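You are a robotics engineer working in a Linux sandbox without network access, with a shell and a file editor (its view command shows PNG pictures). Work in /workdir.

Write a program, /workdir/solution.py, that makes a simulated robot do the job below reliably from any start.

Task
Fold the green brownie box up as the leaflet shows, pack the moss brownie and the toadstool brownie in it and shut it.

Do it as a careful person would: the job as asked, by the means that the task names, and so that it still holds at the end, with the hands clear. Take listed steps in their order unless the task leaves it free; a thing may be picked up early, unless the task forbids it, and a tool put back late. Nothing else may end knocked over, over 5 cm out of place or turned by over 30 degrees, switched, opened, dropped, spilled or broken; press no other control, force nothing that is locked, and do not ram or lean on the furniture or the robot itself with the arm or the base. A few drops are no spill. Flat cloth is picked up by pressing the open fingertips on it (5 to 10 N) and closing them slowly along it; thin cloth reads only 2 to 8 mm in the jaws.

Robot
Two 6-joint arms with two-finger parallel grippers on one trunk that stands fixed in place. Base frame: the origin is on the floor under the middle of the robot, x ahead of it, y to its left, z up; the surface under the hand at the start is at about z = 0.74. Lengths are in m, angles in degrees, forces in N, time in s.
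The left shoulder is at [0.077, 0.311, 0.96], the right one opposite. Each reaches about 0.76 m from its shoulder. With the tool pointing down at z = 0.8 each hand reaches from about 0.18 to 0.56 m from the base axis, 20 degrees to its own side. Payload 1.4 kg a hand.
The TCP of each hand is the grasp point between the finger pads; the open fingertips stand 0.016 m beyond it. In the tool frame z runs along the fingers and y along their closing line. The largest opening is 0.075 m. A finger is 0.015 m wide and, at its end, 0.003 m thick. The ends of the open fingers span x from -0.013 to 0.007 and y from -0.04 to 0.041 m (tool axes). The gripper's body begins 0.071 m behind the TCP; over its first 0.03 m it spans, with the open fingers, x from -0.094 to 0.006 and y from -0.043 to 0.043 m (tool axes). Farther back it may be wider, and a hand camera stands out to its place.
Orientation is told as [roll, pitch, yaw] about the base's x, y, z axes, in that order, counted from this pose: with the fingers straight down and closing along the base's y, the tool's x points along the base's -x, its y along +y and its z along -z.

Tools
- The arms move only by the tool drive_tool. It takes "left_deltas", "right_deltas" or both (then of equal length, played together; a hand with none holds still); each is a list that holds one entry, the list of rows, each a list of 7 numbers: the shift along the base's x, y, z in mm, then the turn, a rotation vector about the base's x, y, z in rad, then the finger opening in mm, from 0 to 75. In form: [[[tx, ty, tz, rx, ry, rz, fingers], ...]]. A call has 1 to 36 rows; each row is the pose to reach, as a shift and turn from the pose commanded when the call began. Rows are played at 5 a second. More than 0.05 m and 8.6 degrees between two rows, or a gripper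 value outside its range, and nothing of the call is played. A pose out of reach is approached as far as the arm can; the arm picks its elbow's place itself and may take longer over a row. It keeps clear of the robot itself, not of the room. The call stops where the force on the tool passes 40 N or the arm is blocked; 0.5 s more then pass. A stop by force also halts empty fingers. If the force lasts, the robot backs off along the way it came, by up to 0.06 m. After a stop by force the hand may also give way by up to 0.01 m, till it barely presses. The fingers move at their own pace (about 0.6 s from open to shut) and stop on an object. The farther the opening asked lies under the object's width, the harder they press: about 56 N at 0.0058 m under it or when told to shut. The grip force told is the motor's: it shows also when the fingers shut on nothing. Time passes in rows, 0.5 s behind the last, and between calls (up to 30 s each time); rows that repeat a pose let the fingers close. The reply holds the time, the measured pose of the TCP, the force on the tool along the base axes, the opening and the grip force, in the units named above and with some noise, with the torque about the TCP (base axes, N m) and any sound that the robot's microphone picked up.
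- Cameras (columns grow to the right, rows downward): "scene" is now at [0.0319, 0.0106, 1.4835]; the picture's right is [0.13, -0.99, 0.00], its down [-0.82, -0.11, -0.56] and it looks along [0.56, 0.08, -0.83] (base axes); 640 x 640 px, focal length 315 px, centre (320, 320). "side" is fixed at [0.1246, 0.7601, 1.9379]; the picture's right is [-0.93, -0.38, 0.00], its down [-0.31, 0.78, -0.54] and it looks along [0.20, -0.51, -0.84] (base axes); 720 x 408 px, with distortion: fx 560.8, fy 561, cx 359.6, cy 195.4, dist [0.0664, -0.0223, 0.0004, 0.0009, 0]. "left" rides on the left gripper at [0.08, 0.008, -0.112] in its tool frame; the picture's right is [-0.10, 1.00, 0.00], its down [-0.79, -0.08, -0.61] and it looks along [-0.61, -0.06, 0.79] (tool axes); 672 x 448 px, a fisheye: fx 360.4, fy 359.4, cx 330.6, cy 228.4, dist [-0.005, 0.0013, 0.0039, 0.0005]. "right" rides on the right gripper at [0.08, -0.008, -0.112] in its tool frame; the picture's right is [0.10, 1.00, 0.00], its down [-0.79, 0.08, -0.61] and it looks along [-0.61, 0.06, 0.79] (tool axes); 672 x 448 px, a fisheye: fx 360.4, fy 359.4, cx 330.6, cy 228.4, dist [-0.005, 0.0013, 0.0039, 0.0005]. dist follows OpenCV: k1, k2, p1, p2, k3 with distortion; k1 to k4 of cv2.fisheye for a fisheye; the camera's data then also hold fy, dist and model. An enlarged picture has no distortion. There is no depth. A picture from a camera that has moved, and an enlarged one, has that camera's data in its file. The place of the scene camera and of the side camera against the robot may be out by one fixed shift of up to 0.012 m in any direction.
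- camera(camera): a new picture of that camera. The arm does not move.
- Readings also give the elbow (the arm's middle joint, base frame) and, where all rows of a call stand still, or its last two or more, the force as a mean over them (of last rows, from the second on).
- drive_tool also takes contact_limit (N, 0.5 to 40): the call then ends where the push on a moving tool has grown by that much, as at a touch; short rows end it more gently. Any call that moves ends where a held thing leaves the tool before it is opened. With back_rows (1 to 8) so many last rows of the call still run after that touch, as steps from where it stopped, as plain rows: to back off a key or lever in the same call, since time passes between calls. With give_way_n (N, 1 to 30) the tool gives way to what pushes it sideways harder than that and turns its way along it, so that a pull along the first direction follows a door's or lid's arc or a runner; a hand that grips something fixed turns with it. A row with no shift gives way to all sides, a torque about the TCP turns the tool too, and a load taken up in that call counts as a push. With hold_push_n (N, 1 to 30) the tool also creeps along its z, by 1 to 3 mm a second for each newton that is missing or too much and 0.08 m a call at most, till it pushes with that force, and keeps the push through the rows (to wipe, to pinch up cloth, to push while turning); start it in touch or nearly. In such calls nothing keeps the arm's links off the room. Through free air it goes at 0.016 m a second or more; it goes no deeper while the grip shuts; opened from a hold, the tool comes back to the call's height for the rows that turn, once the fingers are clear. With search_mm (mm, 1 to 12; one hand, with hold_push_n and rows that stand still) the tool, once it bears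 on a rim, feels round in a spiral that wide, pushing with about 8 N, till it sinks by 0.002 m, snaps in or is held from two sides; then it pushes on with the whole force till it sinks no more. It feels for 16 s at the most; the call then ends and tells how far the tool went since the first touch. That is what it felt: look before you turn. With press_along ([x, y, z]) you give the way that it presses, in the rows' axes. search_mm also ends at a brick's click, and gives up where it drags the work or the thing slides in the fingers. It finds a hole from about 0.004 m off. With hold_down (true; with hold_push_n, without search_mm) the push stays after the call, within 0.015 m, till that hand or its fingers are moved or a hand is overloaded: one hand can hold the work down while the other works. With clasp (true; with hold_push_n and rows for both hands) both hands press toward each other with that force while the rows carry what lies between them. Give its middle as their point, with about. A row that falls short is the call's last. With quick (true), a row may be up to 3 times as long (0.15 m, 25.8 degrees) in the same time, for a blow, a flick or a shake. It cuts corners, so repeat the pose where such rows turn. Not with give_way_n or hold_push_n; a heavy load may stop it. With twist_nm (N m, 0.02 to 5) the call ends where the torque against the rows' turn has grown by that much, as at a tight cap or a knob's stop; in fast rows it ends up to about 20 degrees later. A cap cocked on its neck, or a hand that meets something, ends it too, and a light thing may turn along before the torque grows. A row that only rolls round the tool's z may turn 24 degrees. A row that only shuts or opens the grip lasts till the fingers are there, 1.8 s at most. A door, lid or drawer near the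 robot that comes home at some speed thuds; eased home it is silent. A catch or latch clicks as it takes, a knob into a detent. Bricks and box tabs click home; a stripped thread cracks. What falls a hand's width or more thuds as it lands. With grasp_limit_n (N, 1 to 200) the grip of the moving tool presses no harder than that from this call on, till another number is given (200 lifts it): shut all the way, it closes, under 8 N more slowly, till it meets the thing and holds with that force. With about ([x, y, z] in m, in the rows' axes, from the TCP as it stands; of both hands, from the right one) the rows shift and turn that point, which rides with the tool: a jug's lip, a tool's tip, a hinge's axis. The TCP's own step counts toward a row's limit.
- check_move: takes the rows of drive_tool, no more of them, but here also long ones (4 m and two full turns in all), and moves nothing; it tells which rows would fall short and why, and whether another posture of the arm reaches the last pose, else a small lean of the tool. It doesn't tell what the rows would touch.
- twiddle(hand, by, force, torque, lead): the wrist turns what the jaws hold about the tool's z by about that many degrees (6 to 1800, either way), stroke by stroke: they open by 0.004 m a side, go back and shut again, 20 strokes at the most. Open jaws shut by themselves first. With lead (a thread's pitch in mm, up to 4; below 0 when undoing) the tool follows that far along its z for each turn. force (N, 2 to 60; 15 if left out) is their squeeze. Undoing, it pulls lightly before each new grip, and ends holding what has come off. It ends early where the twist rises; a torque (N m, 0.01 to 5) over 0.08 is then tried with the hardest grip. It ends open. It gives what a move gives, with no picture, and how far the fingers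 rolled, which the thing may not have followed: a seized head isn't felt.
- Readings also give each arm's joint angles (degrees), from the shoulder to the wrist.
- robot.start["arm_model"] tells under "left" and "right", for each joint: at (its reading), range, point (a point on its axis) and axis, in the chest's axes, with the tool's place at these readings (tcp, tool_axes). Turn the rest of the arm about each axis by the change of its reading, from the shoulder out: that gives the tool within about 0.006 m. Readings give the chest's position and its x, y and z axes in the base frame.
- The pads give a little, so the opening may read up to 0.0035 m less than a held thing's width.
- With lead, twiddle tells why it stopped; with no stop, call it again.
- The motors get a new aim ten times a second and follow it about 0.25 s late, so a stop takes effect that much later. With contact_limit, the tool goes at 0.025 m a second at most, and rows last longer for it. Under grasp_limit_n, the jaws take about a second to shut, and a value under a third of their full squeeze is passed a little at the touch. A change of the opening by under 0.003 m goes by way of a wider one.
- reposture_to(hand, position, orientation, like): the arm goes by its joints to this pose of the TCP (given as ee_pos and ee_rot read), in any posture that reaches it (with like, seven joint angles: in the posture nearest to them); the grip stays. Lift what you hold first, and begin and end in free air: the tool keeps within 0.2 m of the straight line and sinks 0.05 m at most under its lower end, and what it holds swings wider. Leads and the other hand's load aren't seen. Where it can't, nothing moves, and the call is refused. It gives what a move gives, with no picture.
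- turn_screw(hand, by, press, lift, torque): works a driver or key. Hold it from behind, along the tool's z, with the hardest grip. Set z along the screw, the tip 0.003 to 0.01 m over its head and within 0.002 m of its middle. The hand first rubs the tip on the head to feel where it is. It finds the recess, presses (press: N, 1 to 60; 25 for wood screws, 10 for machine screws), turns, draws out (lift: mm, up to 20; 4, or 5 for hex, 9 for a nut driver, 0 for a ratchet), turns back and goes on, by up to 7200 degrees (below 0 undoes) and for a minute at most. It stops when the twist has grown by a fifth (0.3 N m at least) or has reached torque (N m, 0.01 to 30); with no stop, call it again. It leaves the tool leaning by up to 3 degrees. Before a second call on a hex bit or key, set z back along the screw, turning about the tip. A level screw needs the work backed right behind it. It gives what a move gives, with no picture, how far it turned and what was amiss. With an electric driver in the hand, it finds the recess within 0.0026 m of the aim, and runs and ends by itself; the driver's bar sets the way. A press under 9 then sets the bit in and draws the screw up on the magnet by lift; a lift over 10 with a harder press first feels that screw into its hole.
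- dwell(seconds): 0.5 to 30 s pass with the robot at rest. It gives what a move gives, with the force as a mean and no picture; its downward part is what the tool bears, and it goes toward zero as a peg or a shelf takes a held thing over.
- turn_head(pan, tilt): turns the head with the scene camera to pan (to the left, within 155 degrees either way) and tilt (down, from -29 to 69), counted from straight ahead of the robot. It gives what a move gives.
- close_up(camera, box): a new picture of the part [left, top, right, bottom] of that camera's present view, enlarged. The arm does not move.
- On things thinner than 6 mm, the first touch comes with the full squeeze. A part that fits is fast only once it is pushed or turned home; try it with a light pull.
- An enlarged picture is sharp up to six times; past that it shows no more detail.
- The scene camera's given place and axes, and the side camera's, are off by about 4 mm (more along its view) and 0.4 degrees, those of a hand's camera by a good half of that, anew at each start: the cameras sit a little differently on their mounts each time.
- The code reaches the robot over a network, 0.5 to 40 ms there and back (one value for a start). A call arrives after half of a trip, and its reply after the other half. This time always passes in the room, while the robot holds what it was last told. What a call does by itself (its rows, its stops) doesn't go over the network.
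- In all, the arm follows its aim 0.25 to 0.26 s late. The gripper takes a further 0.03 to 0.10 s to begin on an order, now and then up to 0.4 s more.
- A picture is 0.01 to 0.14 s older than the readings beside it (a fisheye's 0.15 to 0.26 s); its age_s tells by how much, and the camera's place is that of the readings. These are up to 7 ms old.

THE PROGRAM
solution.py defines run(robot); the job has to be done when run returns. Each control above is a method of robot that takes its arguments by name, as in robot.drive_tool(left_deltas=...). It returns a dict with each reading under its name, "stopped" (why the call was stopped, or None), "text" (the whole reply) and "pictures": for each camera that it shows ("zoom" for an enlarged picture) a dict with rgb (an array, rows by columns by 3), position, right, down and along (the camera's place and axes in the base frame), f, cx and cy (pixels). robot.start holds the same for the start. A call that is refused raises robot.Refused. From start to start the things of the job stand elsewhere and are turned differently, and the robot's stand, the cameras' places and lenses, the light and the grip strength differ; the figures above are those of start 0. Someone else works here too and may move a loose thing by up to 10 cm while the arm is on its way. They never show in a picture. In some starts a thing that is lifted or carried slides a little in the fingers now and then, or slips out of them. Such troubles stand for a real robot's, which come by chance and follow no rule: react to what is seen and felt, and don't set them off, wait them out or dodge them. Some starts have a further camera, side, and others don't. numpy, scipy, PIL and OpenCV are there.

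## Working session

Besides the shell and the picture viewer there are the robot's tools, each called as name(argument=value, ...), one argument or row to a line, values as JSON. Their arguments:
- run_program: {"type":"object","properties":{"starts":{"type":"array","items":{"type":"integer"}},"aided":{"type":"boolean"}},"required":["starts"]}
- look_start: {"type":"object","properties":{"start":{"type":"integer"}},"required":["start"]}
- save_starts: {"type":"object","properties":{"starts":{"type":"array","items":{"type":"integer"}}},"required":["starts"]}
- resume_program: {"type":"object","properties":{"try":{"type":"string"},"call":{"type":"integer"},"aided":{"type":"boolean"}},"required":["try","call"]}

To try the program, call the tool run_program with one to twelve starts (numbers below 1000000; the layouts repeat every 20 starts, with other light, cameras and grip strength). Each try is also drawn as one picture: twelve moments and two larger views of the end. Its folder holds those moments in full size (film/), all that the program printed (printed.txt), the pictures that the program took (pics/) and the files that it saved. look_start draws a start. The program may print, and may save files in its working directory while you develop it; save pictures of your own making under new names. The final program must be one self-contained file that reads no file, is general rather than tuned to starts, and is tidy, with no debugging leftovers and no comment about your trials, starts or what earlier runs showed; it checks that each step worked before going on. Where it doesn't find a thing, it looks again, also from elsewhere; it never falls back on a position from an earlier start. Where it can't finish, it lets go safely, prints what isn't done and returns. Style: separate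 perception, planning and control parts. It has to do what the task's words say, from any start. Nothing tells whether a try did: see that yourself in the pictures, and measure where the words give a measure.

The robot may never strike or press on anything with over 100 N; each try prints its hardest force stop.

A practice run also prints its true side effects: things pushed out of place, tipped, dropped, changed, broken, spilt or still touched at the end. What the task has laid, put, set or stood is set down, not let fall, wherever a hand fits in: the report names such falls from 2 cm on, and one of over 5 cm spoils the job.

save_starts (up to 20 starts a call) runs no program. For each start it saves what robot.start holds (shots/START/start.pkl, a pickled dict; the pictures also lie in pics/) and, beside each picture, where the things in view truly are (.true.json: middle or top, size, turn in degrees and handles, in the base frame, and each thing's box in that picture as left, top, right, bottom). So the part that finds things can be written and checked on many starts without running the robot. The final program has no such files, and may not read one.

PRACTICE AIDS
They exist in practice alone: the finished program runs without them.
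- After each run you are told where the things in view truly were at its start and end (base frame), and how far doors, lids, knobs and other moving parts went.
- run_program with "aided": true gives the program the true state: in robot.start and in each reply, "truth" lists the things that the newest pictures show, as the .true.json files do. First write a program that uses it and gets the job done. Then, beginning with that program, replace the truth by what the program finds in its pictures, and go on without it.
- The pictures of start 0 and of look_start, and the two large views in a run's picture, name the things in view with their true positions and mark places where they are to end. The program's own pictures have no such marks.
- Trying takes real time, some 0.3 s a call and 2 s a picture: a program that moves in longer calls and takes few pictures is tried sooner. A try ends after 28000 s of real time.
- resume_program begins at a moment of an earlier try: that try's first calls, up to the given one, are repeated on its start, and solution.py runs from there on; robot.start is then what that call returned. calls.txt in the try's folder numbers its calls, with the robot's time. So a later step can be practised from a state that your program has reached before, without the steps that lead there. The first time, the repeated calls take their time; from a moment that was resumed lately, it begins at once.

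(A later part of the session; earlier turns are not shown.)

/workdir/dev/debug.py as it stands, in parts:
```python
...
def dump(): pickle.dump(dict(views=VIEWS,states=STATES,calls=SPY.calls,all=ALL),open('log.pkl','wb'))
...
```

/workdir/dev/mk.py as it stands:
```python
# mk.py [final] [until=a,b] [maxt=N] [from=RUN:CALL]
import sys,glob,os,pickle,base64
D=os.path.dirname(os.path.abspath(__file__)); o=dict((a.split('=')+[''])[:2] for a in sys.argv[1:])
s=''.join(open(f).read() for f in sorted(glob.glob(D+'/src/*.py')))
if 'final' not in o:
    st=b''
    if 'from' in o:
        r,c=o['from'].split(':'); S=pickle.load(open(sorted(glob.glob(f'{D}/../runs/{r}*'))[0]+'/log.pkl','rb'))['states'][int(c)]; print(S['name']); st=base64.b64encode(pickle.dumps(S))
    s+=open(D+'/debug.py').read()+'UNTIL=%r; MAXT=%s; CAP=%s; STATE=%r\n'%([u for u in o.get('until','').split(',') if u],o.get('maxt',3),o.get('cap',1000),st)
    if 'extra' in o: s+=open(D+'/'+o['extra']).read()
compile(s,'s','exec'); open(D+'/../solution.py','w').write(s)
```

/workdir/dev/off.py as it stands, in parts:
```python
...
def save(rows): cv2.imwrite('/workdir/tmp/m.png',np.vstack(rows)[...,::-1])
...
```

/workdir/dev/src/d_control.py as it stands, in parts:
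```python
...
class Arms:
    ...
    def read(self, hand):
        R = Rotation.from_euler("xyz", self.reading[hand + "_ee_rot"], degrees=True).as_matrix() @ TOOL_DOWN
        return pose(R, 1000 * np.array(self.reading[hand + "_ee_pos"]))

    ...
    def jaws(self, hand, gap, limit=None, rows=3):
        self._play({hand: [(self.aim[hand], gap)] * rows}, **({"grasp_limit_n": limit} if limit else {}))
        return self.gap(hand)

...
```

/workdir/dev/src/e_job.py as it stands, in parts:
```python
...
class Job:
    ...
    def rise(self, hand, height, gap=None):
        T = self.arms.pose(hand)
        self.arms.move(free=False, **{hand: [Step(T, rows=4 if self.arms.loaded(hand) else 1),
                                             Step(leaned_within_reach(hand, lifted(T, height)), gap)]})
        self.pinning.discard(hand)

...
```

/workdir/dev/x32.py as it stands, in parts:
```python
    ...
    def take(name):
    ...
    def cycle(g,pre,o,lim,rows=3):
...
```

View /workdir/tmp/m.png

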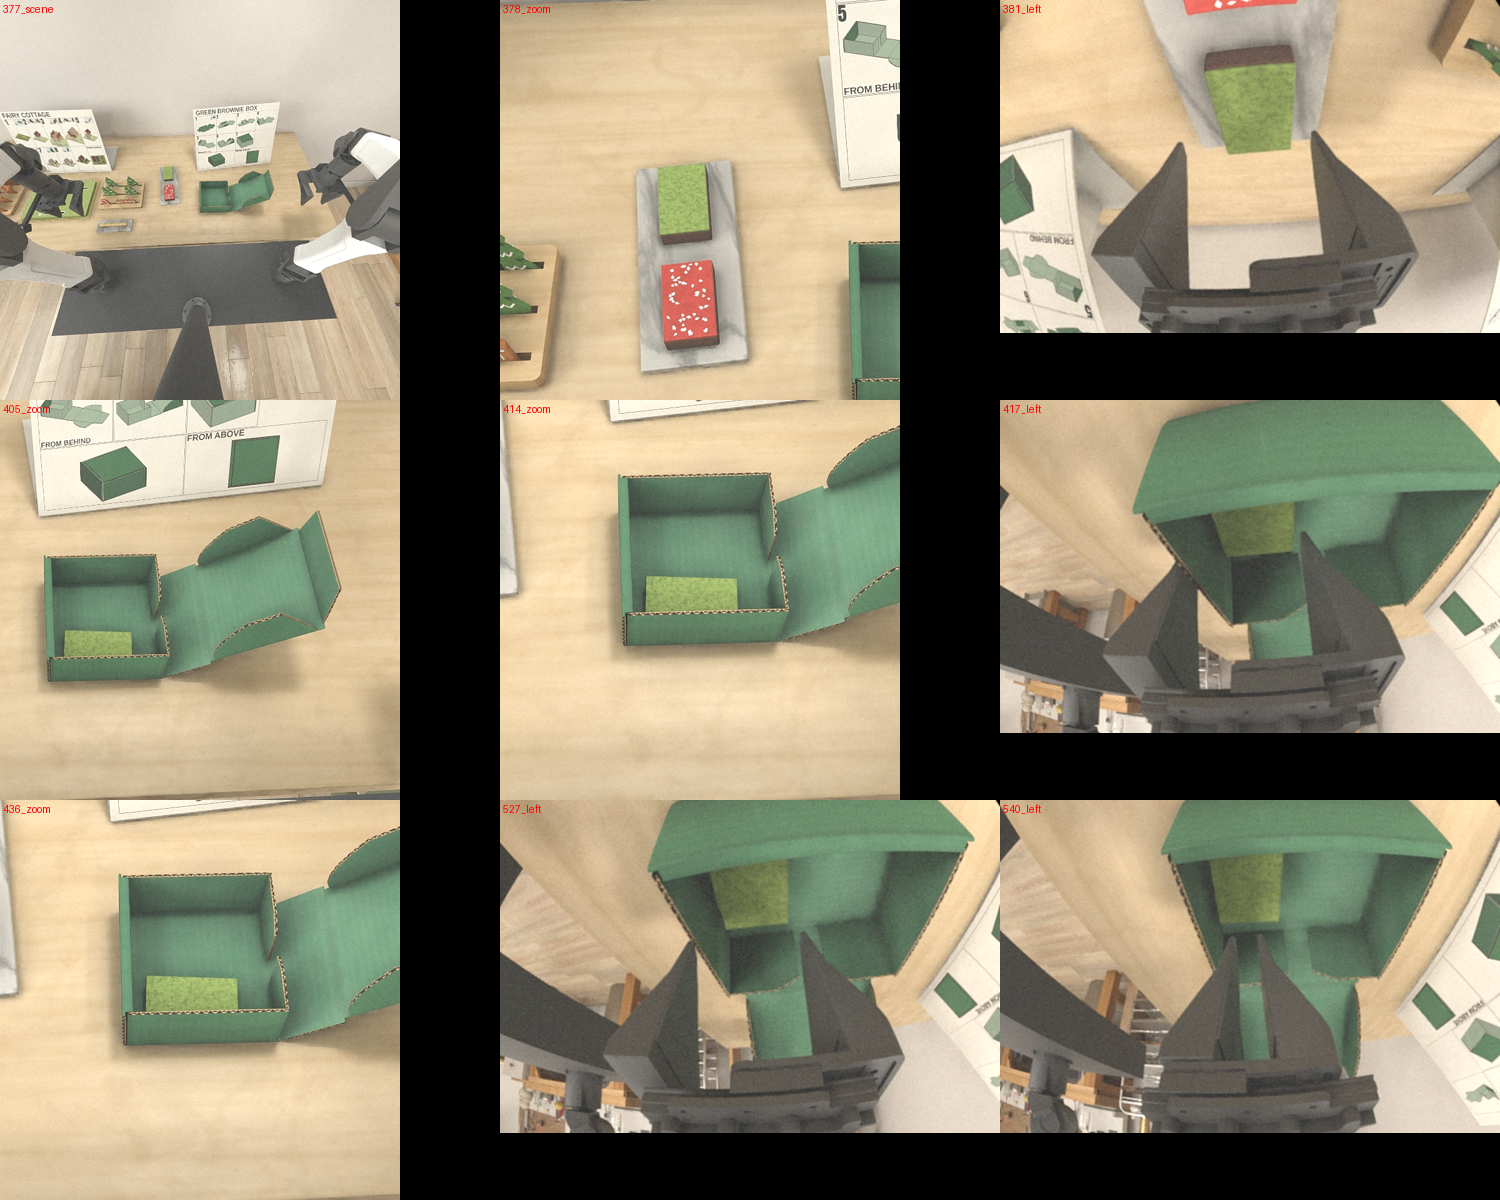

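```bash
cd /workdir && cat dev/x32.py; echo ------; cat dev/x34.py; echo -----; sed -n 400,435p runs/070_start29017/calls.txt | awk '{printf "%s:%s:%s ", $1,$2,substr($4,1,3)}'; ls runs/070_start29017/pics | grep png | awk -F_ '$1>=410' | tr '\n' ' '
```

```text
def _exp(s,tries=8):
    s.survey(); A=s.arms
    def gf(): return '%.1f/%.1f'%(A.gap('left'),A.reading['left_grip_force'])
    def take(name):
        s.park('left'); b=s.eyes.find_brownie(name)
        for _ in range(3):
            b,tilt,roll=brownie_pick(b)
            A.travel(110,left=(lifted(brownie_grip(b,tilt,roll),40),72)); A.wait(.5)
            e,b=b,s.eyes.measure_brownie(s.eyes.view('left'),name,b,110)
            d,a=apart(e,b)
            if d<15 and a<10: break
        g=brownie_grip(b,tilt,roll); A.reach('left',lifted(g,20)); A.move(free=False,left=[Step(g,rows=3)]); return g
    def cycle(g,pre,o,lim,rows=3):
        A.carrying=False; A.jaws('left',pre,200,rows=2)
        if 'left' in A.adrift: A.anchor('left'); A.move(free=False,left=[Step(g)])
        A.carrying=True; out=[]; t=SPY.t
        try:
            A._play({'left':[(A.aim['left'],o)]*rows},grasp_limit_n=lim); out+=['%.1fs'%(SPY.t-t),gf()]
            T=A.aim['left']; A._play({'left':[(lifted(T,z),o) for z in (6,12,12,12,12,6,0,0)]}); out.append(gf())
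        except Stumble as x: out+=['S'+''.join(re.findall(r'row (\d+)',str(x))),gf()]
        A.carrying=False; log('G',pre,o,lim,*out)
        if pre<55: A.jaws('left',62,200,rows=1)
    try:
        g=take('moss brownie')
        for k in range(11):
            for v in ((72,42,200),(72,41,200),(52,41.5,200),(60,43,200)): cycle(g,*v)
        A.jaws('left',66,200); s.rise('left',60); g=take('toadstool brownie')
        for k in range(10):
            for v in ((60,0,1,5),(60,0,2,5),(52,0,2.5,5)): cycle(g,*v)
        A.jaws('left',66,200); s.rise('left',60)
    finally: dump()
Job.run=_exp
------

def _exp(s,tries=8):
    s.survey(); A=s.arms
    def gf(): return '%.1f/%.1f'%(A.gap('left'),A.reading['left_grip_force'])
    def inhand(v,name):
        t=v.truth[2].get(name)
        if not t: return '?'
        c=apply(inv(A.pose('left')),np.array(t['centre'])*1000); return 'c%st%d'%(fm(c).replace(' ',','),t['tilt'])
    def take(name,b):
        for _ in range(3):
            b,tilt,roll=brownie_pick(b)
            A.travel(50 if np.linalg.norm((A.pose('left')-b)[:2,3])<40 else 110,left=(lifted(brownie_grip(b,tilt,roll),40),72)); A.wait(.5)
            e,b=b,s.eyes.measure_brownie(s.eyes.view('left'),name,b,110)
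            d,a=apart(e,b)
            if d<15 and a<10: break
        g=brownie_grip(b,tilt,roll); A.reach('left',lifted(g,20)); A.move(free=False,left=[Step(g,rows=3)]); return g,b,tilt,roll
    try:
        for name in BERTHS:
            b=None
            for k in range(7):
                out=[]
                try:
                    if b is None: s.park('left'); b=s.eyes.find_brownie(name)
                    g,b,tilt,roll=take(name,b); n0=SPY.n; s.grasp_gently(name); out=[gf()+'*'*((SPY.n-n0)//2-1)]; A.carrying=True
                    v=s.eyes.view('left'); out.append('#%d'%v.n+inhand(v,name))
                    over=lifted(g,90); over[:2,3]=g[:2,3]*.4+np.array([380,-20])*.6
                    A.travel(115,left=(leaned_within_reach('left',over),None)); out.append(gf()); A.wait(.5); out.append(inhand(s.eyes.view('left'),name))
                    A.travel(115,left=(lifted(g,20),None)); A.move(8,free=False,left=[Step(lifted(g,.5),rows=4)]); out.append(gf())
                except Exception as x: out+=['S'+''.join(re.findall(r'row (\d+)',str(x)))+':'+gf()]; A.anchor('left'); b=None
                A.carrying=False; A.jaws('left',60); s.rise('left',45); log('G',name[:4],'-','-',*out)
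    finally: dump()
Job.run=_exp
-----
400:680.3:dri 401:681.3:dwe 402:681.3:clo 403:682.8:tur 404:683.8:dwe 405:683.8:cam 406:683.9:clo 407:684.9:dri 408:685.9:dwe 409:685.9:clo 410:687.3:tur 411:688.3:dwe 412:688.3:cam 413:688.4:clo 414:692.8:dri 415:693.8:dwe 416:693.8:cam 417:695.0:dri 418:696.4:dri 419:697.5:dri 420:699.9:dri 421:703.4:dri 422:704.5:dwe 423:704.5:cam 424:705.8:dri 425:706.8:dri 426:707.7:dri 427:709.2:dri 428:710.5:dri 429:712.7:dri 430:717.8:dri 431:718.8:dwe 432:718.8:clo 433:720.3:tur 434:721.3:dwe 435:721.4:cam 417_zoom.png 418_right.png 425_zoom.png 428_scene.png 429_zoom.png 432_left.png 441_left.png 442_zoom.png 451_zoom.png 454_scene.png 455_zoom.png 458_zoom.png 461_scene.png 462_zoom.png 465_left.png 472_left.png 481_zoom.png 484_scene.png 485_zoom.png 488_left.png 494_zoom.png 495_left.png 496_right.png 501_zoom.png 502_left.png 505_zoom.png 506_left.png 510_zoom.png 511_left.png 521_zoom.png 
```

```bash
cd /workdir && ls runs/067* -d; for r in $(ls -d runs/067*| head -4); do echo $r; grep -v "^ *$" $r/printed.txt | cut -c1-190 | head -22; done; cat dev/debug.py | head -80
```

```text
runs/067_start11217
runs/067_start2301
runs/067_start3402
runs/067_start5605
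runs/067_start6707
runs/067_start11217
runs/067_start2301
runs/067_start3402
runs/067_start5605


# ---- development only ----
import pickle, base64, traceback, sys, time, copy
def fm(v,n=0): return '('+' '.join(f'%.{n}f'%x for x in v)+')'
def ab(n): return {'near wing':'nw','far wing':'fw','front wall':'F','wall top':'T','inner wall':'I','back wall':'B'}.get(n) or ''.join(w[0] for w in n.split())
class Spy:
    def __init__(s,robot,n): s.r=robot; s.start=robot.start; s.n=n; s.Refused=robot.Refused; s.truth=[]; s.tn=-1; s.calls=[]; s.t=0
    def __getattr__(s,name):
        def f(**k):
            r=getattr(s.r,name)(**k); s.n+=1; s.t=r.get('clock',s.t)
            if 'heard' in r: log('  heard',r['heard'])
            if r.get('stopped'): log('  stopped',r['stopped'][:150])
            t=r.get('truth')
            if t and r.get('pictures'): s.truth=t['things'] if isinstance(t,dict) else t; s.tn=s.n
            s.calls.append((s.n,name,k,{a:b for a,b in r.items() if a not in('pictures','truth','text')},where()))
            return r
        return f
def where():
    f=sys._getframe(); o=[]
    while f:
        if isinstance(f.f_locals.get('self'),Job) and f.f_code.co_name not in('run','attempt','move','<lambda>'): o.append('%s:%d'%(f.f_code.co_name,f.f_lineno))
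        f=f.f_back
    return '>'.join(o[::-1])
def log(*a): LOG.write('%d %ds '%(SPY.n,SPY.t)+' '.join(map(str,a))+'\n'); LOG.flush()
def true_state():
    B,ang,oth=None,{},{}
    for t in SPY.truth:
        if t['name']=='green brownie box':
            R=turn(Z,t['yaw']-180)@turn(X,-t['tilt']); B=pose(R,np.array(t['centre'])*1000-R[:,2]*1.5)
        elif t['name'].startswith('green') and 'now' in t:
            n=t['name'][18:].replace('left','far').replace('right','near').replace('lid w','w').replace('lid f','f')
            if n in CREASES: ang[n]=t['now']
        elif t['name'].endswith(' brownie'): oth[t['name']]=t
    return B,ang,oth
_absorb=Belief.absorb
TRIALS=[]
def absorb(s,view,loaded):
    before=copy.deepcopy((s.x,s.P,s.base)); a0=s.angles; b0=s.base; t=time.process_time(); fit=_absorb(s,view,loaded); t=time.process_time()-t
    B,ang,_=view.truth; a=s.angles; sd=np.sqrt(np.diag(s.P)); sa=dict(zip(CREASES,sd[s.PARTS['creases']]))
    e='' if B is None else 'err%s%+.1f t%.0f/%.0f'%(fm((s.base-B)[:3,3]),(bearing(s.base[:3,0])-bearing(B[:3,0])+180)%360-180,np.degrees(np.arccos(min(1,s.base[2,2]))),np.degrees(np.arccos(B[2,2])))
    ch=' '.join('%s=%.0f~%.0f%s'%(ab(n),a[n],sa[n],'/%.0f'%ang[n] if n in ang else '') for n in CREASES if (abs(a[n]-a0[n])>1.5 or abs(a[n]-ang.get(n,a[n]))>2.5 or sa[n]>3.5) and not (n in('wall top','inner wall') and a['wall top']+a['inner wall']>174))
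    line=(' #%d'%view.n,view.camera[0].upper(),'ok' if fit.convincing() else 'NO','%d*%.2f'%(len(fit.found),fit.found.mean() if len(fit.found) else 0),'%s%.0f'%(fm(s.base[:2,3]),bearing(s.base[:3,0])),'mv%.0f'%apart(b0,s.base)[0],e,ch)
    TRIALS.append((s,fit,line,dict(n=view.n,camera=view.camera,args=view.args,pic={k:v for k,v in view.picture.items() if k!='rgb'},before=before,after=copy.deepcopy((s.x,s.P,s.base)),loaded=loaded,truth=view.truth,ok=fit.convincing(),where=where(),cpu=t)))
    return fit
Belief.absorb=absorb
_likeliest=Eyes._likeliest
def likeliest(s,rivals,views):
    TRIALS.clear(); w,fits=_likeliest(s,rivals,views); sc={}
    for b,fit,line,rec in TRIALS:
        sc[id(b)]=sc.get(id(b),0)+fit.merit
        if b is w: log(*line); VIEWS.append(rec)
    if len(sc)>1: log('  rivals',' '.join(('[%.0f]' if k==id(w) else '%.0f')%v for k,v in sc.items()),'' if next(iter(sc))==id(w) else 'OTHER')
    return w,fits
Eyes._likeliest=likeliest
_view=Eyes._view
def view_(s,camera,picture,tint=None):
    v=_view(s,camera,picture,tint); v.n=SPY.n; v.truth=true_state(); v.args=({h:s.arms.read(h) for h in HANDS},{h:s.arms.gap(h) for h in HANDS},tint)
    ALL[v.n]=dict(camera=camera,args=v.args,pic={k:x for k,x in picture.items() if k!='rgb'},truth=v.truth,things=SPY.truth,x=s.belief.x.copy(),base=s.belief.base); return v
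Eyes._view=view_
_look=Eyes.look
def look(s,*c,**k):
    log('look',where(),' '.join('%s g%.0f F%s'%(h[0],s.arms.gap(h),fm(s.arms.force(h))) for h in HANDS if s.arms.loaded(h) or s.arms.opening[h]==0)); return _look(s,*c,**k)
Eyes.look=look
_sf=Belief.sight_fingertips
def sf(s,view,gap):
    o=_sf(s,view,gap); log('  mount',view.camera,o,fm(s.x[s.PARTS[view.camera][6:]],1)); return o
Belief.sight_fingertips=sf
_mb=Eyes.measure_brownie
def mb(s,view,name,*a,**k):
    T=_mb(s,view,name,*a,**k); t=view.truth[2].get(name)
    log(' #%d'%view.n,name,None if T is None else fm(T[:3,3])+'%.0f'%(bearing(T[:3,0])%180),'true',t and fm(np.array(t['centre'])*1000-[0,0,10])+'%.0f t%d'%(t['yaw']%180,t['tilt'])); return T
Eyes.measure_brownie=mb
_jaws=Arms.jaws
def jaws(s,hand,gap,limit=None,rows=3):
    g0=s.gap(hand); g=_jaws(s,hand,gap,limit,rows); log('  jaws',hand,'%.1f->%.1f (%.0f,%s)'%(g0,g,gap,limit)); return g
Arms.jaws=jaws
def dump(): pickle.dump(dict(views=VIEWS,states=STATES,calls=SPY.calls,all=ALL),open('log.pkl','wb'))
class Halt(BaseException): pass
_attempt=Job.attempt
```

```bash
cd /workdir && python3 - <<'E'
from PIL import Image, ImageDraw
import numpy as np
d='runs/070_start29017/pics/'
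fs=['429_zoom','432_left','441_left','462_zoom','465_left','472_left','481_zoom','485_zoom']
M=Image.new('RGB',(1600,800))
for k,f in enumerate(fs):
    I=Image.open(d+f+'.png').convert('RGB'); a=np.array(I).astype(float); a=255*np.clip(a/np.percentile(a,99),0,1)**0.8
    I=Image.fromarray(a.astype(np.uint8)); I.thumbnail((400,400)); ImageDraw.Draw(I).text((3,3),f,fill='red'); M.paste(I,(k%4*400,k//4*400))
M.save('tmp/m.png')
E
for r in runs/067_start{2301,6707,11217}; do echo $r; grep " G " $r/log.txt | cut -d' ' -f4- | sort -s -k1,3 | awk '{k=$1" "$2" "$3; $1=$2=$3=""; a[k]=a[k]" |"$0} END{for(k in a) print k": "a[k]}' | sed 's/  */ /g' | sort; done
```

```text
runs/067_start2301
52 0 2.5: | 1.9s 42.4/4.3 42.4/4.9 | 1.7s 45.1/2.9 45.1/2.4 | 1.7s 44.9/2.7 44.9/2.1 | 1.7s 45.4/1.8 45.4/2.2 | 1.9s 43.3/3.4 43.3/3.3 | 1.7s 44.5/2.5 44.5/2.5 | 1.9s 45.1/2.1 45.1/2.1 | 1.8s 44.2/2.6 44.2/3.4 | 1.7s 45.4/2.2 45.3/2.1 | 1.7s 44.2/3.2 44.2/2.9
52 41.5 200: | 1.4s 42.6/4.8 42.6/4.9 | S2 44.1/0.1 | 1.1s 41.7/1.4 41.7/1.4 | S3 41.5/1.3 | S3 41.5/1.6 | S3 41.5/1.9 | S3 41.4/1.5 | S3 41.5/1.7 | S3 41.4/1.3 | S3 41.4/1.1 | S3 41.4/1.3
60 0 1: | 2.2s 46.4/1.7 46.4/1.6 | 2.3s 47.7/0.9 47.7/0.7 | 2.1s 46.8/1.6 46.8/1.6 | 2.1s 46.0/2.1 46.0/2.4 | 3.0s 44.9/2.9 44.7/1.7 | 2.1s 45.4/1.9 45.4/2.3 | 2.2s 48.3/0.7 48.3/0.9 | 2.3s 48.0/1.2 48.0/0.8 | 2.9s 47.4/1.3 47.4/1.0 | 2.1s 46.0/1.3 46.0/1.7
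60 0 2: | 2.3s 45.1/2.6 45.1/2.4 | 2.3s 44.5/3.1 44.5/2.2 | 2.7s 43.2/3.9 43.2/3.6 | 2.9s 40.5/9.5 40.9/5.6 | 2.2s 44.4/3.1 44.4/2.8 | 2.3s 44.9/2.5 44.9/2.2 | 2.3s 44.9/2.8 44.9/2.2 | 2.1s 44.5/3.3 44.5/2.5 | 2.4s 44.9/2.9 44.9/2.4 | 2.8s 42.4/4.1 42.4/4.0
60 43 200: | 1.3s 43.9/4.4 43.8/3.4 | S3 43.9/3.4 | S3 42.8/0.7 | 1.8s 43.3/0.7 43.3/0.6 | 2.1s 42.8/0.6 42.8/0.6 | S3 42.8/0.6 | 2.0s 43.3/0.9 43.2/0.6 | S3 42.8/1.0 | S2 45.6/0.1 | 2.1s 43.7/5.8 S2 42.8/0.9 | 1.4s 43.0/0.4 43.0/1.2
72 41 200: | 1.3s 41.8/6.0 41.8/5.3 | S3 41.8/1.6 | 1.3s 41.5/2.6 41.4/2.0 | 1.3s 41.3/1.5 41.3/1.3 | 1.3s 41.5/2.0 41.5/1.7 | 1.3s 41.4/1.4 41.3/1.0 | S3 41.3/2.4 | 1.3s 41.4/1.7 41.3/1.9 | S3 41.3/1.6 | S3 41.1/1.9 | S3 41.1/1.7
72 42 200: | 1.4s 42.8/4.3 42.8/3.9 | 1.3s 42.4/4.8 42.4/4.6 | 1.3s 42.3/1.7 42.3/0.9 | S3 42.0/1.1 | 1.3s 42.4/1.6 42.4/1.7 | S3 42.0/1.7 | S3 41.8/1.1 | 1.4s 42.1/1.7 42.1/0.6 | S3 41.8/1.1 | S3 41.8/0.9 | S3 41.8/0.5
runs/067_start6707
52 0 2.5: | 1.7s 45.4/1.9 45.4/2.1 | 1.9s 43.5/3.5 43.5/2.8 | 2.0s 43.2/3.4 43.2/3.3 | 1.7s 45.4/1.9 45.4/2.2 | 1.9s 45.4/1.9 45.4/2.7 | 1.9s 45.4/1.8 45.4/1.9 | 1.9s 44.2/3.3 44.2/2.3 | 2.3s 41.6/5.1 41.6/5.6 | 2.0s 43.5/2.5 43.5/3.2 | 4.5s 0.0/34.1 0.0/33.8
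52 41.5 200: | S2 42.2/6.6 | 1.3s 41.9/4.9 41.9/4.5 | 1.5s 42.2/4.2 42.2/4.1 | 1.3s 41.9/4.0 41.9/4.2 | S2 43.5/11.5 | S2 44.2/0.1 | S2 44.2/0.1 | 1.3s 41.9/4.4 41.9/4.2 | 1.3s 41.9/4.9 41.9/4.1 | 1.3s 42.2/4.3 42.2/3.8 | 1.4s 41.9/4.2 41.9/4.9
60 0 1: | 2.3s 48.3/0.4 48.3/1.1 | 2.6s 44.8/2.2 44.8/1.9 | 2.3s 42.9/3.2 43.2/3.7 | 2.3s 47.4/1.5 47.4/0.8 | 2.1s 45.1/2.1 45.1/2.5 | 2.3s 47.4/0.5 47.4/0.9 | 2.3s 47.4/1.2 47.4/1.6 | 2.1s 47.4/0.7 47.4/1.4 | 2.4s 47.4/0.8 47.4/0.9 | 2.1s 46.1/1.6 45.8/1.7
60 0 2: | 2.3s 43.8/3.0 43.8/3.5 | 2.4s 44.2/2.6 44.2/2.5 | 2.3s 44.8/2.2 44.8/2.4 | 2.3s 43.8/3.0 44.2/2.9 | 2.3s 43.8/3.1 43.8/2.2 | 2.3s 44.2/2.9 44.2/2.3 | 2.3s 45.1/2.0 44.8/1.7 | 2.3s 44.2/3.2 44.2/2.9 | 2.5s 44.2/2.6 44.2/2.5 | 2.3s 43.8/2.2 43.8/2.9
60 43 200: | S2 45.4/0.0 | S3 44.8/5.0 | S2 45.8/0.7 | 1.5s 43.5/2.8 43.5/2.8 | S3 43.2/3.5 | 1.3s 43.2/3.4 43.2/2.8 | S3 43.2/3.3 | 1.4s 43.5/3.2 43.5/3.5 | 1.5s 43.2/3.0 43.2/2.9 | S2 42.9/3.6 | 1.3s 43.5/3.1 43.5/3.0
72 41 200: | 1.5s 41.6/5.6 41.6/5.5 | S3 44.2/1.1 | S3 44.5/0.1 | S2 41.3/5.1 | 1.6s 41.6/4.1 41.6/4.8 | 1.5s 41.9/4.4 41.9/4.4 | 1.5s 41.9/4.4 41.9/4.9 | S3 44.2/0.1 | S3 43.8/0.1 | 1.3s 41.6/4.3 41.6/4.3 | S3 43.8/0.3
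72 42 200: | 1.3s 42.6/4.4 42.6/3.3 | 1.3s 42.2/4.2 42.2/4.6 | 1.3s 42.2/4.1 42.2/4.6 | 1.3s 42.6/4.2 42.6/3.9 | S2 44.8/0.0 | S2 44.8/2.3 | S3 42.2/4.5 | S3 45.4/0.0 | S3 45.4/0.1 | S3 44.5/0.1 | 1.4s 42.6/3.5 42.2/3.3
runs/067_start11217
52 0 2.5: | 1.7s 49.3/1.8 45.6/2.8 | 1.8s 49.3/2.3 45.6/1.8 | 2.0s 45.0/2.2 45.0/2.1 | 2.0s 45.0/2.2 45.0/2.2 | 1.7s 46.2/1.8 46.2/2.1 | 2.0s 45.6/2.5 45.6/2.2 | 1.7s 45.0/2.1 45.0/2.8 | 2.9s 44.3/2.9 44.3/3.1 | 2.0s 45.3/1.8 45.3/2.1 | 1.7s 49.6/1.4 44.3/3.0
52 41.5 200: | S2 44.3/1.5 | S2 45.0/0.1 | S2 44.6/0.1 | S2 41.5/6.0 | S3 44.3/0.0 | 2.1s 41.8/1.6 41.5/1.0 | 1.7s 41.8/0.8 41.8/0.9 | 1.4s 41.2/1.4 41.2/1.7 | 1.3s 41.2/1.6 41.2/0.9 | 2.1s 41.2/1.4 41.2/1.9 | 1.9s 41.5/0.8 41.5/0.1
60 0 1: | 2.3s 47.7/1.6 47.7/0.9 | 2.4s 48.7/1.6 48.7/1.2 | 2.1s 47.1/1.8 47.1/1.0 | 2.3s 47.4/0.9 47.4/1.2 | 2.3s 47.1/0.4 47.1/1.1 | 2.4s 47.4/1.5 47.4/1.2 | 2.1s 48.0/1.8 48.4/1.6 | 2.3s 47.1/1.2 47.1/1.0 | 2.4s 48.0/0.7 48.0/0.7 | 2.3s 48.0/0.9 44.0/3.1
60 0 2: | 2.8s 43.1/3.9 43.1/3.4 | 2.4s 48.0/2.2 44.3/2.2 | 2.4s 44.6/2.5 44.6/2.0 | 2.2s 46.8/1.2 46.8/1.9 | 2.3s 44.6/2.3 44.6/2.4 | 2.6s 44.3/3.4 44.3/2.8 | 2.5s 48.7/1.7 48.7/2.0 | 2.5s 44.0/3.3 44.0/3.0 | 2.4s 44.0/3.1 44.0/2.8 | 2.3s 48.4/1.2 48.4/1.2
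60 43 200: | S2 44.3/7.7 | S2 44.6/7.0 | S3 46.2/0.0 | 1.4s 42.8/1.4 42.8/0.6 | 2.0s 40.9/2.4 43.1/0.3 | 2.0s 40.9/2.1 43.1/1.8 | 2.1s 43.1/0.9 43.1/0.5 | 1.3s 42.8/0.5 42.8/0.8 | 1.7s 43.1/0.6 43.1/0.3 | 1.5s 42.8/0.4 42.8/0.4 | 1.3s 42.5/0.1 42.5/0.3
72 41 200: | S2 42.5/6.6 | S2 44.3/0.5 | S2 44.0/0.1 | S2 44.0/0.2 | S3 43.7/0.0 | S3 40.9/2.2 | 2.1s 39.4/2.0 39.1/2.0 | S3 41.2/1.4 | 1.3s 40.9/1.5 41.2/2.9 | 2.1s 40.9/0.9 40.9/1.3 | 1.6s 41.5/1.0 41.2/1.1
72 42 200: | S2 44.3/1.1 | S3 45.3/0.1 | S2 45.3/0.6 | S3 42.5/2.4 | 2.0s 41.8/1.2 42.2/1.5 | 2.1s 42.2/1.3 42.2/1.7 | 1.6s 42.2/0.1 42.5/1.0 | 1.9s 41.8/1.2 41.8/1.1 | 1.3s 41.8/1.2 41.8/1.0 | 1.8s 41.8/1.3 41.8/0.8 | 2.3s 41.8/1.0 41.8/0.6
```

View /workdir/tmp/m.png

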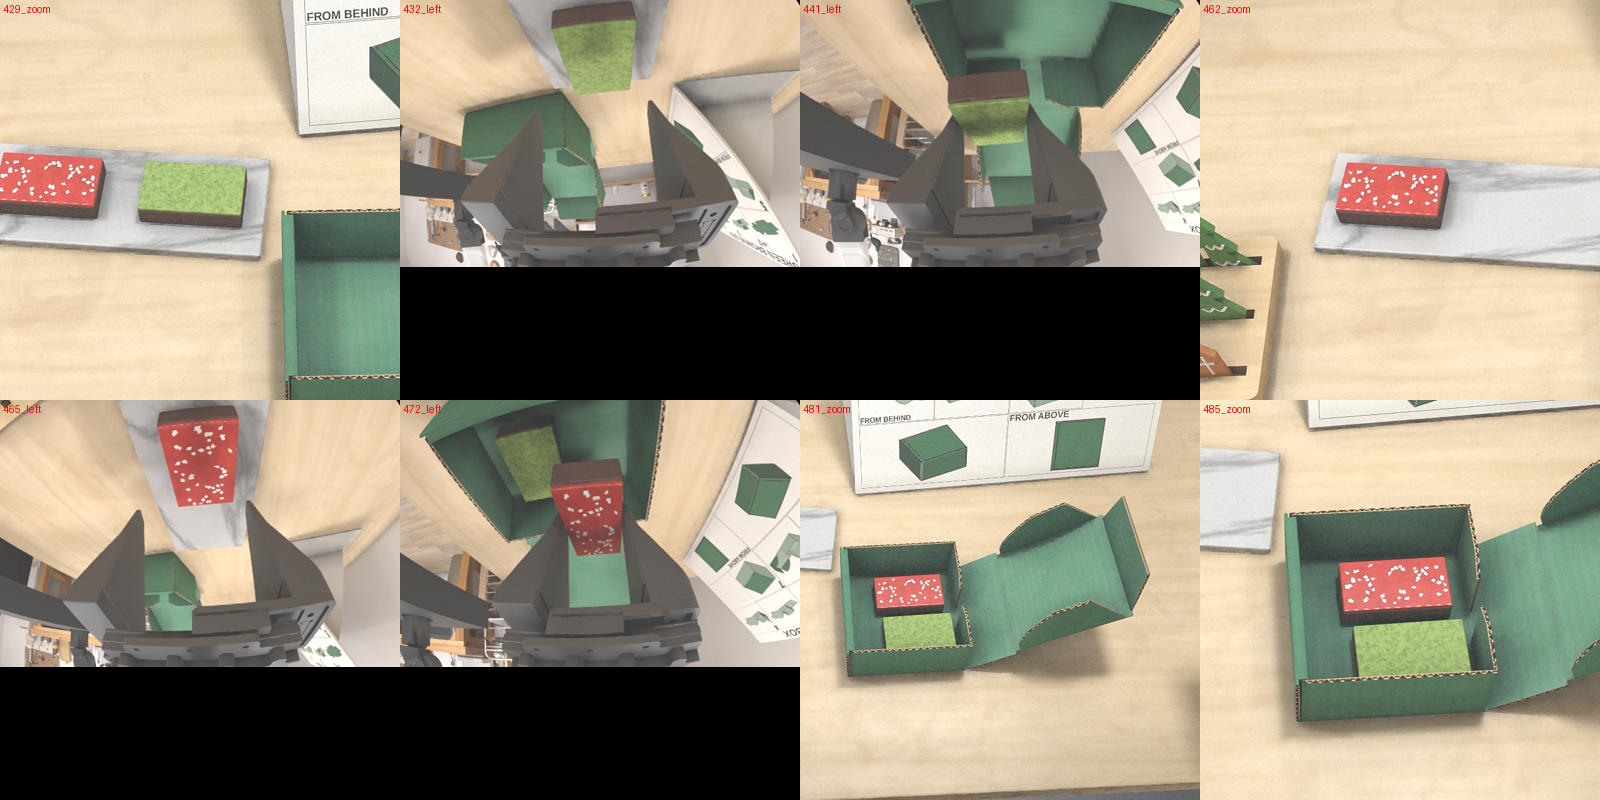

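```bash
cd /workdir && sed -n '/def cycle/,$p' dev/x31.py; grep -ln "grasp_limit\|jaws(" dev/x*.py | tr '\n' ' '; grep -h " G " runs/05[45]*/log.txt runs/066*/log.txt 2>/dev/null| cut -d' ' -f4-6 | sort | uniq -c | sort -rn | head -20; grep -n "jaws('left'" dev/x[12]*.py | cut -c1-260 | head -20
```

```text
dev/x3.py dev/x31.py dev/x32.py dev/x33.py dev/x34.py       5 moss direct 1.3s
      4 toad direct 1.3s
      4 moss ramp 2.6s
      3 toad direct 1.5s
      3 moss ramp 2.5s
      2 toad ramp 2.5s
      2 toad ramp 1.8s
      2 toad direct 1.6s
      2 moss ramp 3.1s
      2 moss direct 1.5s
      2 moss direct 1.4s
      1 toad ramp 41:42.6/10.0
      1 toad ramp 41:41.9/5.6
      1 toad ramp 41:41.3/1.4
      1 toad ramp 41:41.3/1.3
      1 toad ramp 41:40.9/7.0
      1 toad ramp 41:40.9/1.0
      1 toad ramp 3.8s
      1 toad ramp 3.1s
      1 toad ramp 3.0s
```

```bash
cd /workdir && cat dev/x3.py | cut -c1-220; ls -d runs/05[3-6]* | tr '\n' ' '; for r in runs/054* runs/055*; do grep -h "GRIP\|grip\|trial" $r/log.txt 2>/dev/null | head -12 | cut -c1-200; done | head -40
```

```text
def squeeze(s,name,limits):
    A=s.arms; s.park(*HANDS); brownie=s.eyes.find_brownie(name)
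    def hover(brownie):
        brownie,tilt,roll=brownie_pick(brownie)
        A.travel(110,left=(lifted(brownie_grip(brownie,tilt,roll),40),72)); A.wait(.5)
        b=s.eyes.measure_brownie(s.eyes.view('left'),name,brownie,110)
        grip=brownie_grip(b,tilt,roll); A.reach('left',backed(lifted(grip,30),0)@shift(25,0,-25)); A.wait(.6); s.eyes.view('left'); log('WIDTH',name,SPY.n)
        return b,grip
    g=lambda:'%.1f/%.1f'%(A.gap('left'),A.reading['left_grip_force'])
    for L in limits:
        brownie,grip=hover(brownie)
        A.reach('left',lifted(grip,20)); A.move(free=False,left=[Step(grip,rows=3)])
        A.jaws('left',58,200,rows=2); t=SPY.t; o=[]
        try:
            A.jaws('left',0,L,rows=1); o.append('t%.1f '%(SPY.t-t)+g())
            for _ in range(4): A.wait(.5); o.append(g())
            A.carrying=True
            A.move(left=[Step(lifted(grip,60))]); o.append('up '+g())
            A.move(46,8,left=[Step(shift(0,-40,0)@lifted(grip,90)),Step(lifted(grip,60))]); o.append(g()); A.wait(3); s.eyes.view('left'); o.append(g())
            t=[t for t in SPY.truth if t['name']==name]; o.append(str(t and (t[0]['centre'][2],t[0]['tilt'])))
            A.move(10,free=False,left=[Step(lifted(grip,.5),rows=4)]); o.append('down '+g())
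        except Stumble as e: o.append(str(e)[:60])
        A.carrying=False; log('SQ',name,L,*o)
        A.jaws('left',64,200); A.move(left=[Step(lifted(grip,40))])
    hover(brownie); dump()
def run2(s):
    s.survey(); squeeze(s,'moss brownie',(2,3,4,5,7)); squeeze(s,'toadstool brownie',(4,4,4,5.5))
Job.run=run2
runs/053_start102 runs/053_start103 runs/053_start105 runs/053_start107 runs/053_start109 runs/053_start110 runs/053_start111 runs/053_start114 runs/053_start115 runs/053_start117 runs/053_start118 runs/053_start119 runs/054_start102 runs/054_start105 runs/054_start107 runs/054_start109 runs/054_start111 runs/054_start117 runs/054_start118 runs/054_start119 runs/054_start120 runs/054_start121 runs/054_start126 runs/054_start134 runs/055_start107 runs/055_start120 runs/055_start134 runs/056_start123 runs/056_start124 runs/056_start128 runs/056_start130 runs/056_start132 runs/056_start133 runs/056_start135 runs/056_start136 runs/056_start137 runs/056_start139 runs/056_start140 runs/056_start145 
```

```bash
cd /workdir && python3 - <<'E'
s=open('dev/x32.py').read()
a=s.index("    try:\n        g=take('moss")
s=s[:a]+'''    try:
        g=take('moss brownie')
        for k in range(7):
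            for v in ((52,38,2,5),(52,40,2,5),(52,39,3,5),(56,39,2.5,5)): cycle(g,*v)
        A.jaws('left',66,200); s.rise('left',60); g=take('toadstool brownie')
        for k in range(6):
            for v in ((52,42,5,5),(52,39,4,5),(52,40,7,5)): cycle(g,*v)
        A.jaws('left',66,200); s.rise('left',60)
    finally: dump()
Job.run=_exp
'''
s=s.replace("        if pre<55: A.jaws('left',62,200,rows=1)\n","        A.jaws('left',62,200,rows=1)\n")
open('dev/x35.py','w').write(s)
E
python3 dev/mk.py extra=x35.py
```

```text
(no output)
```

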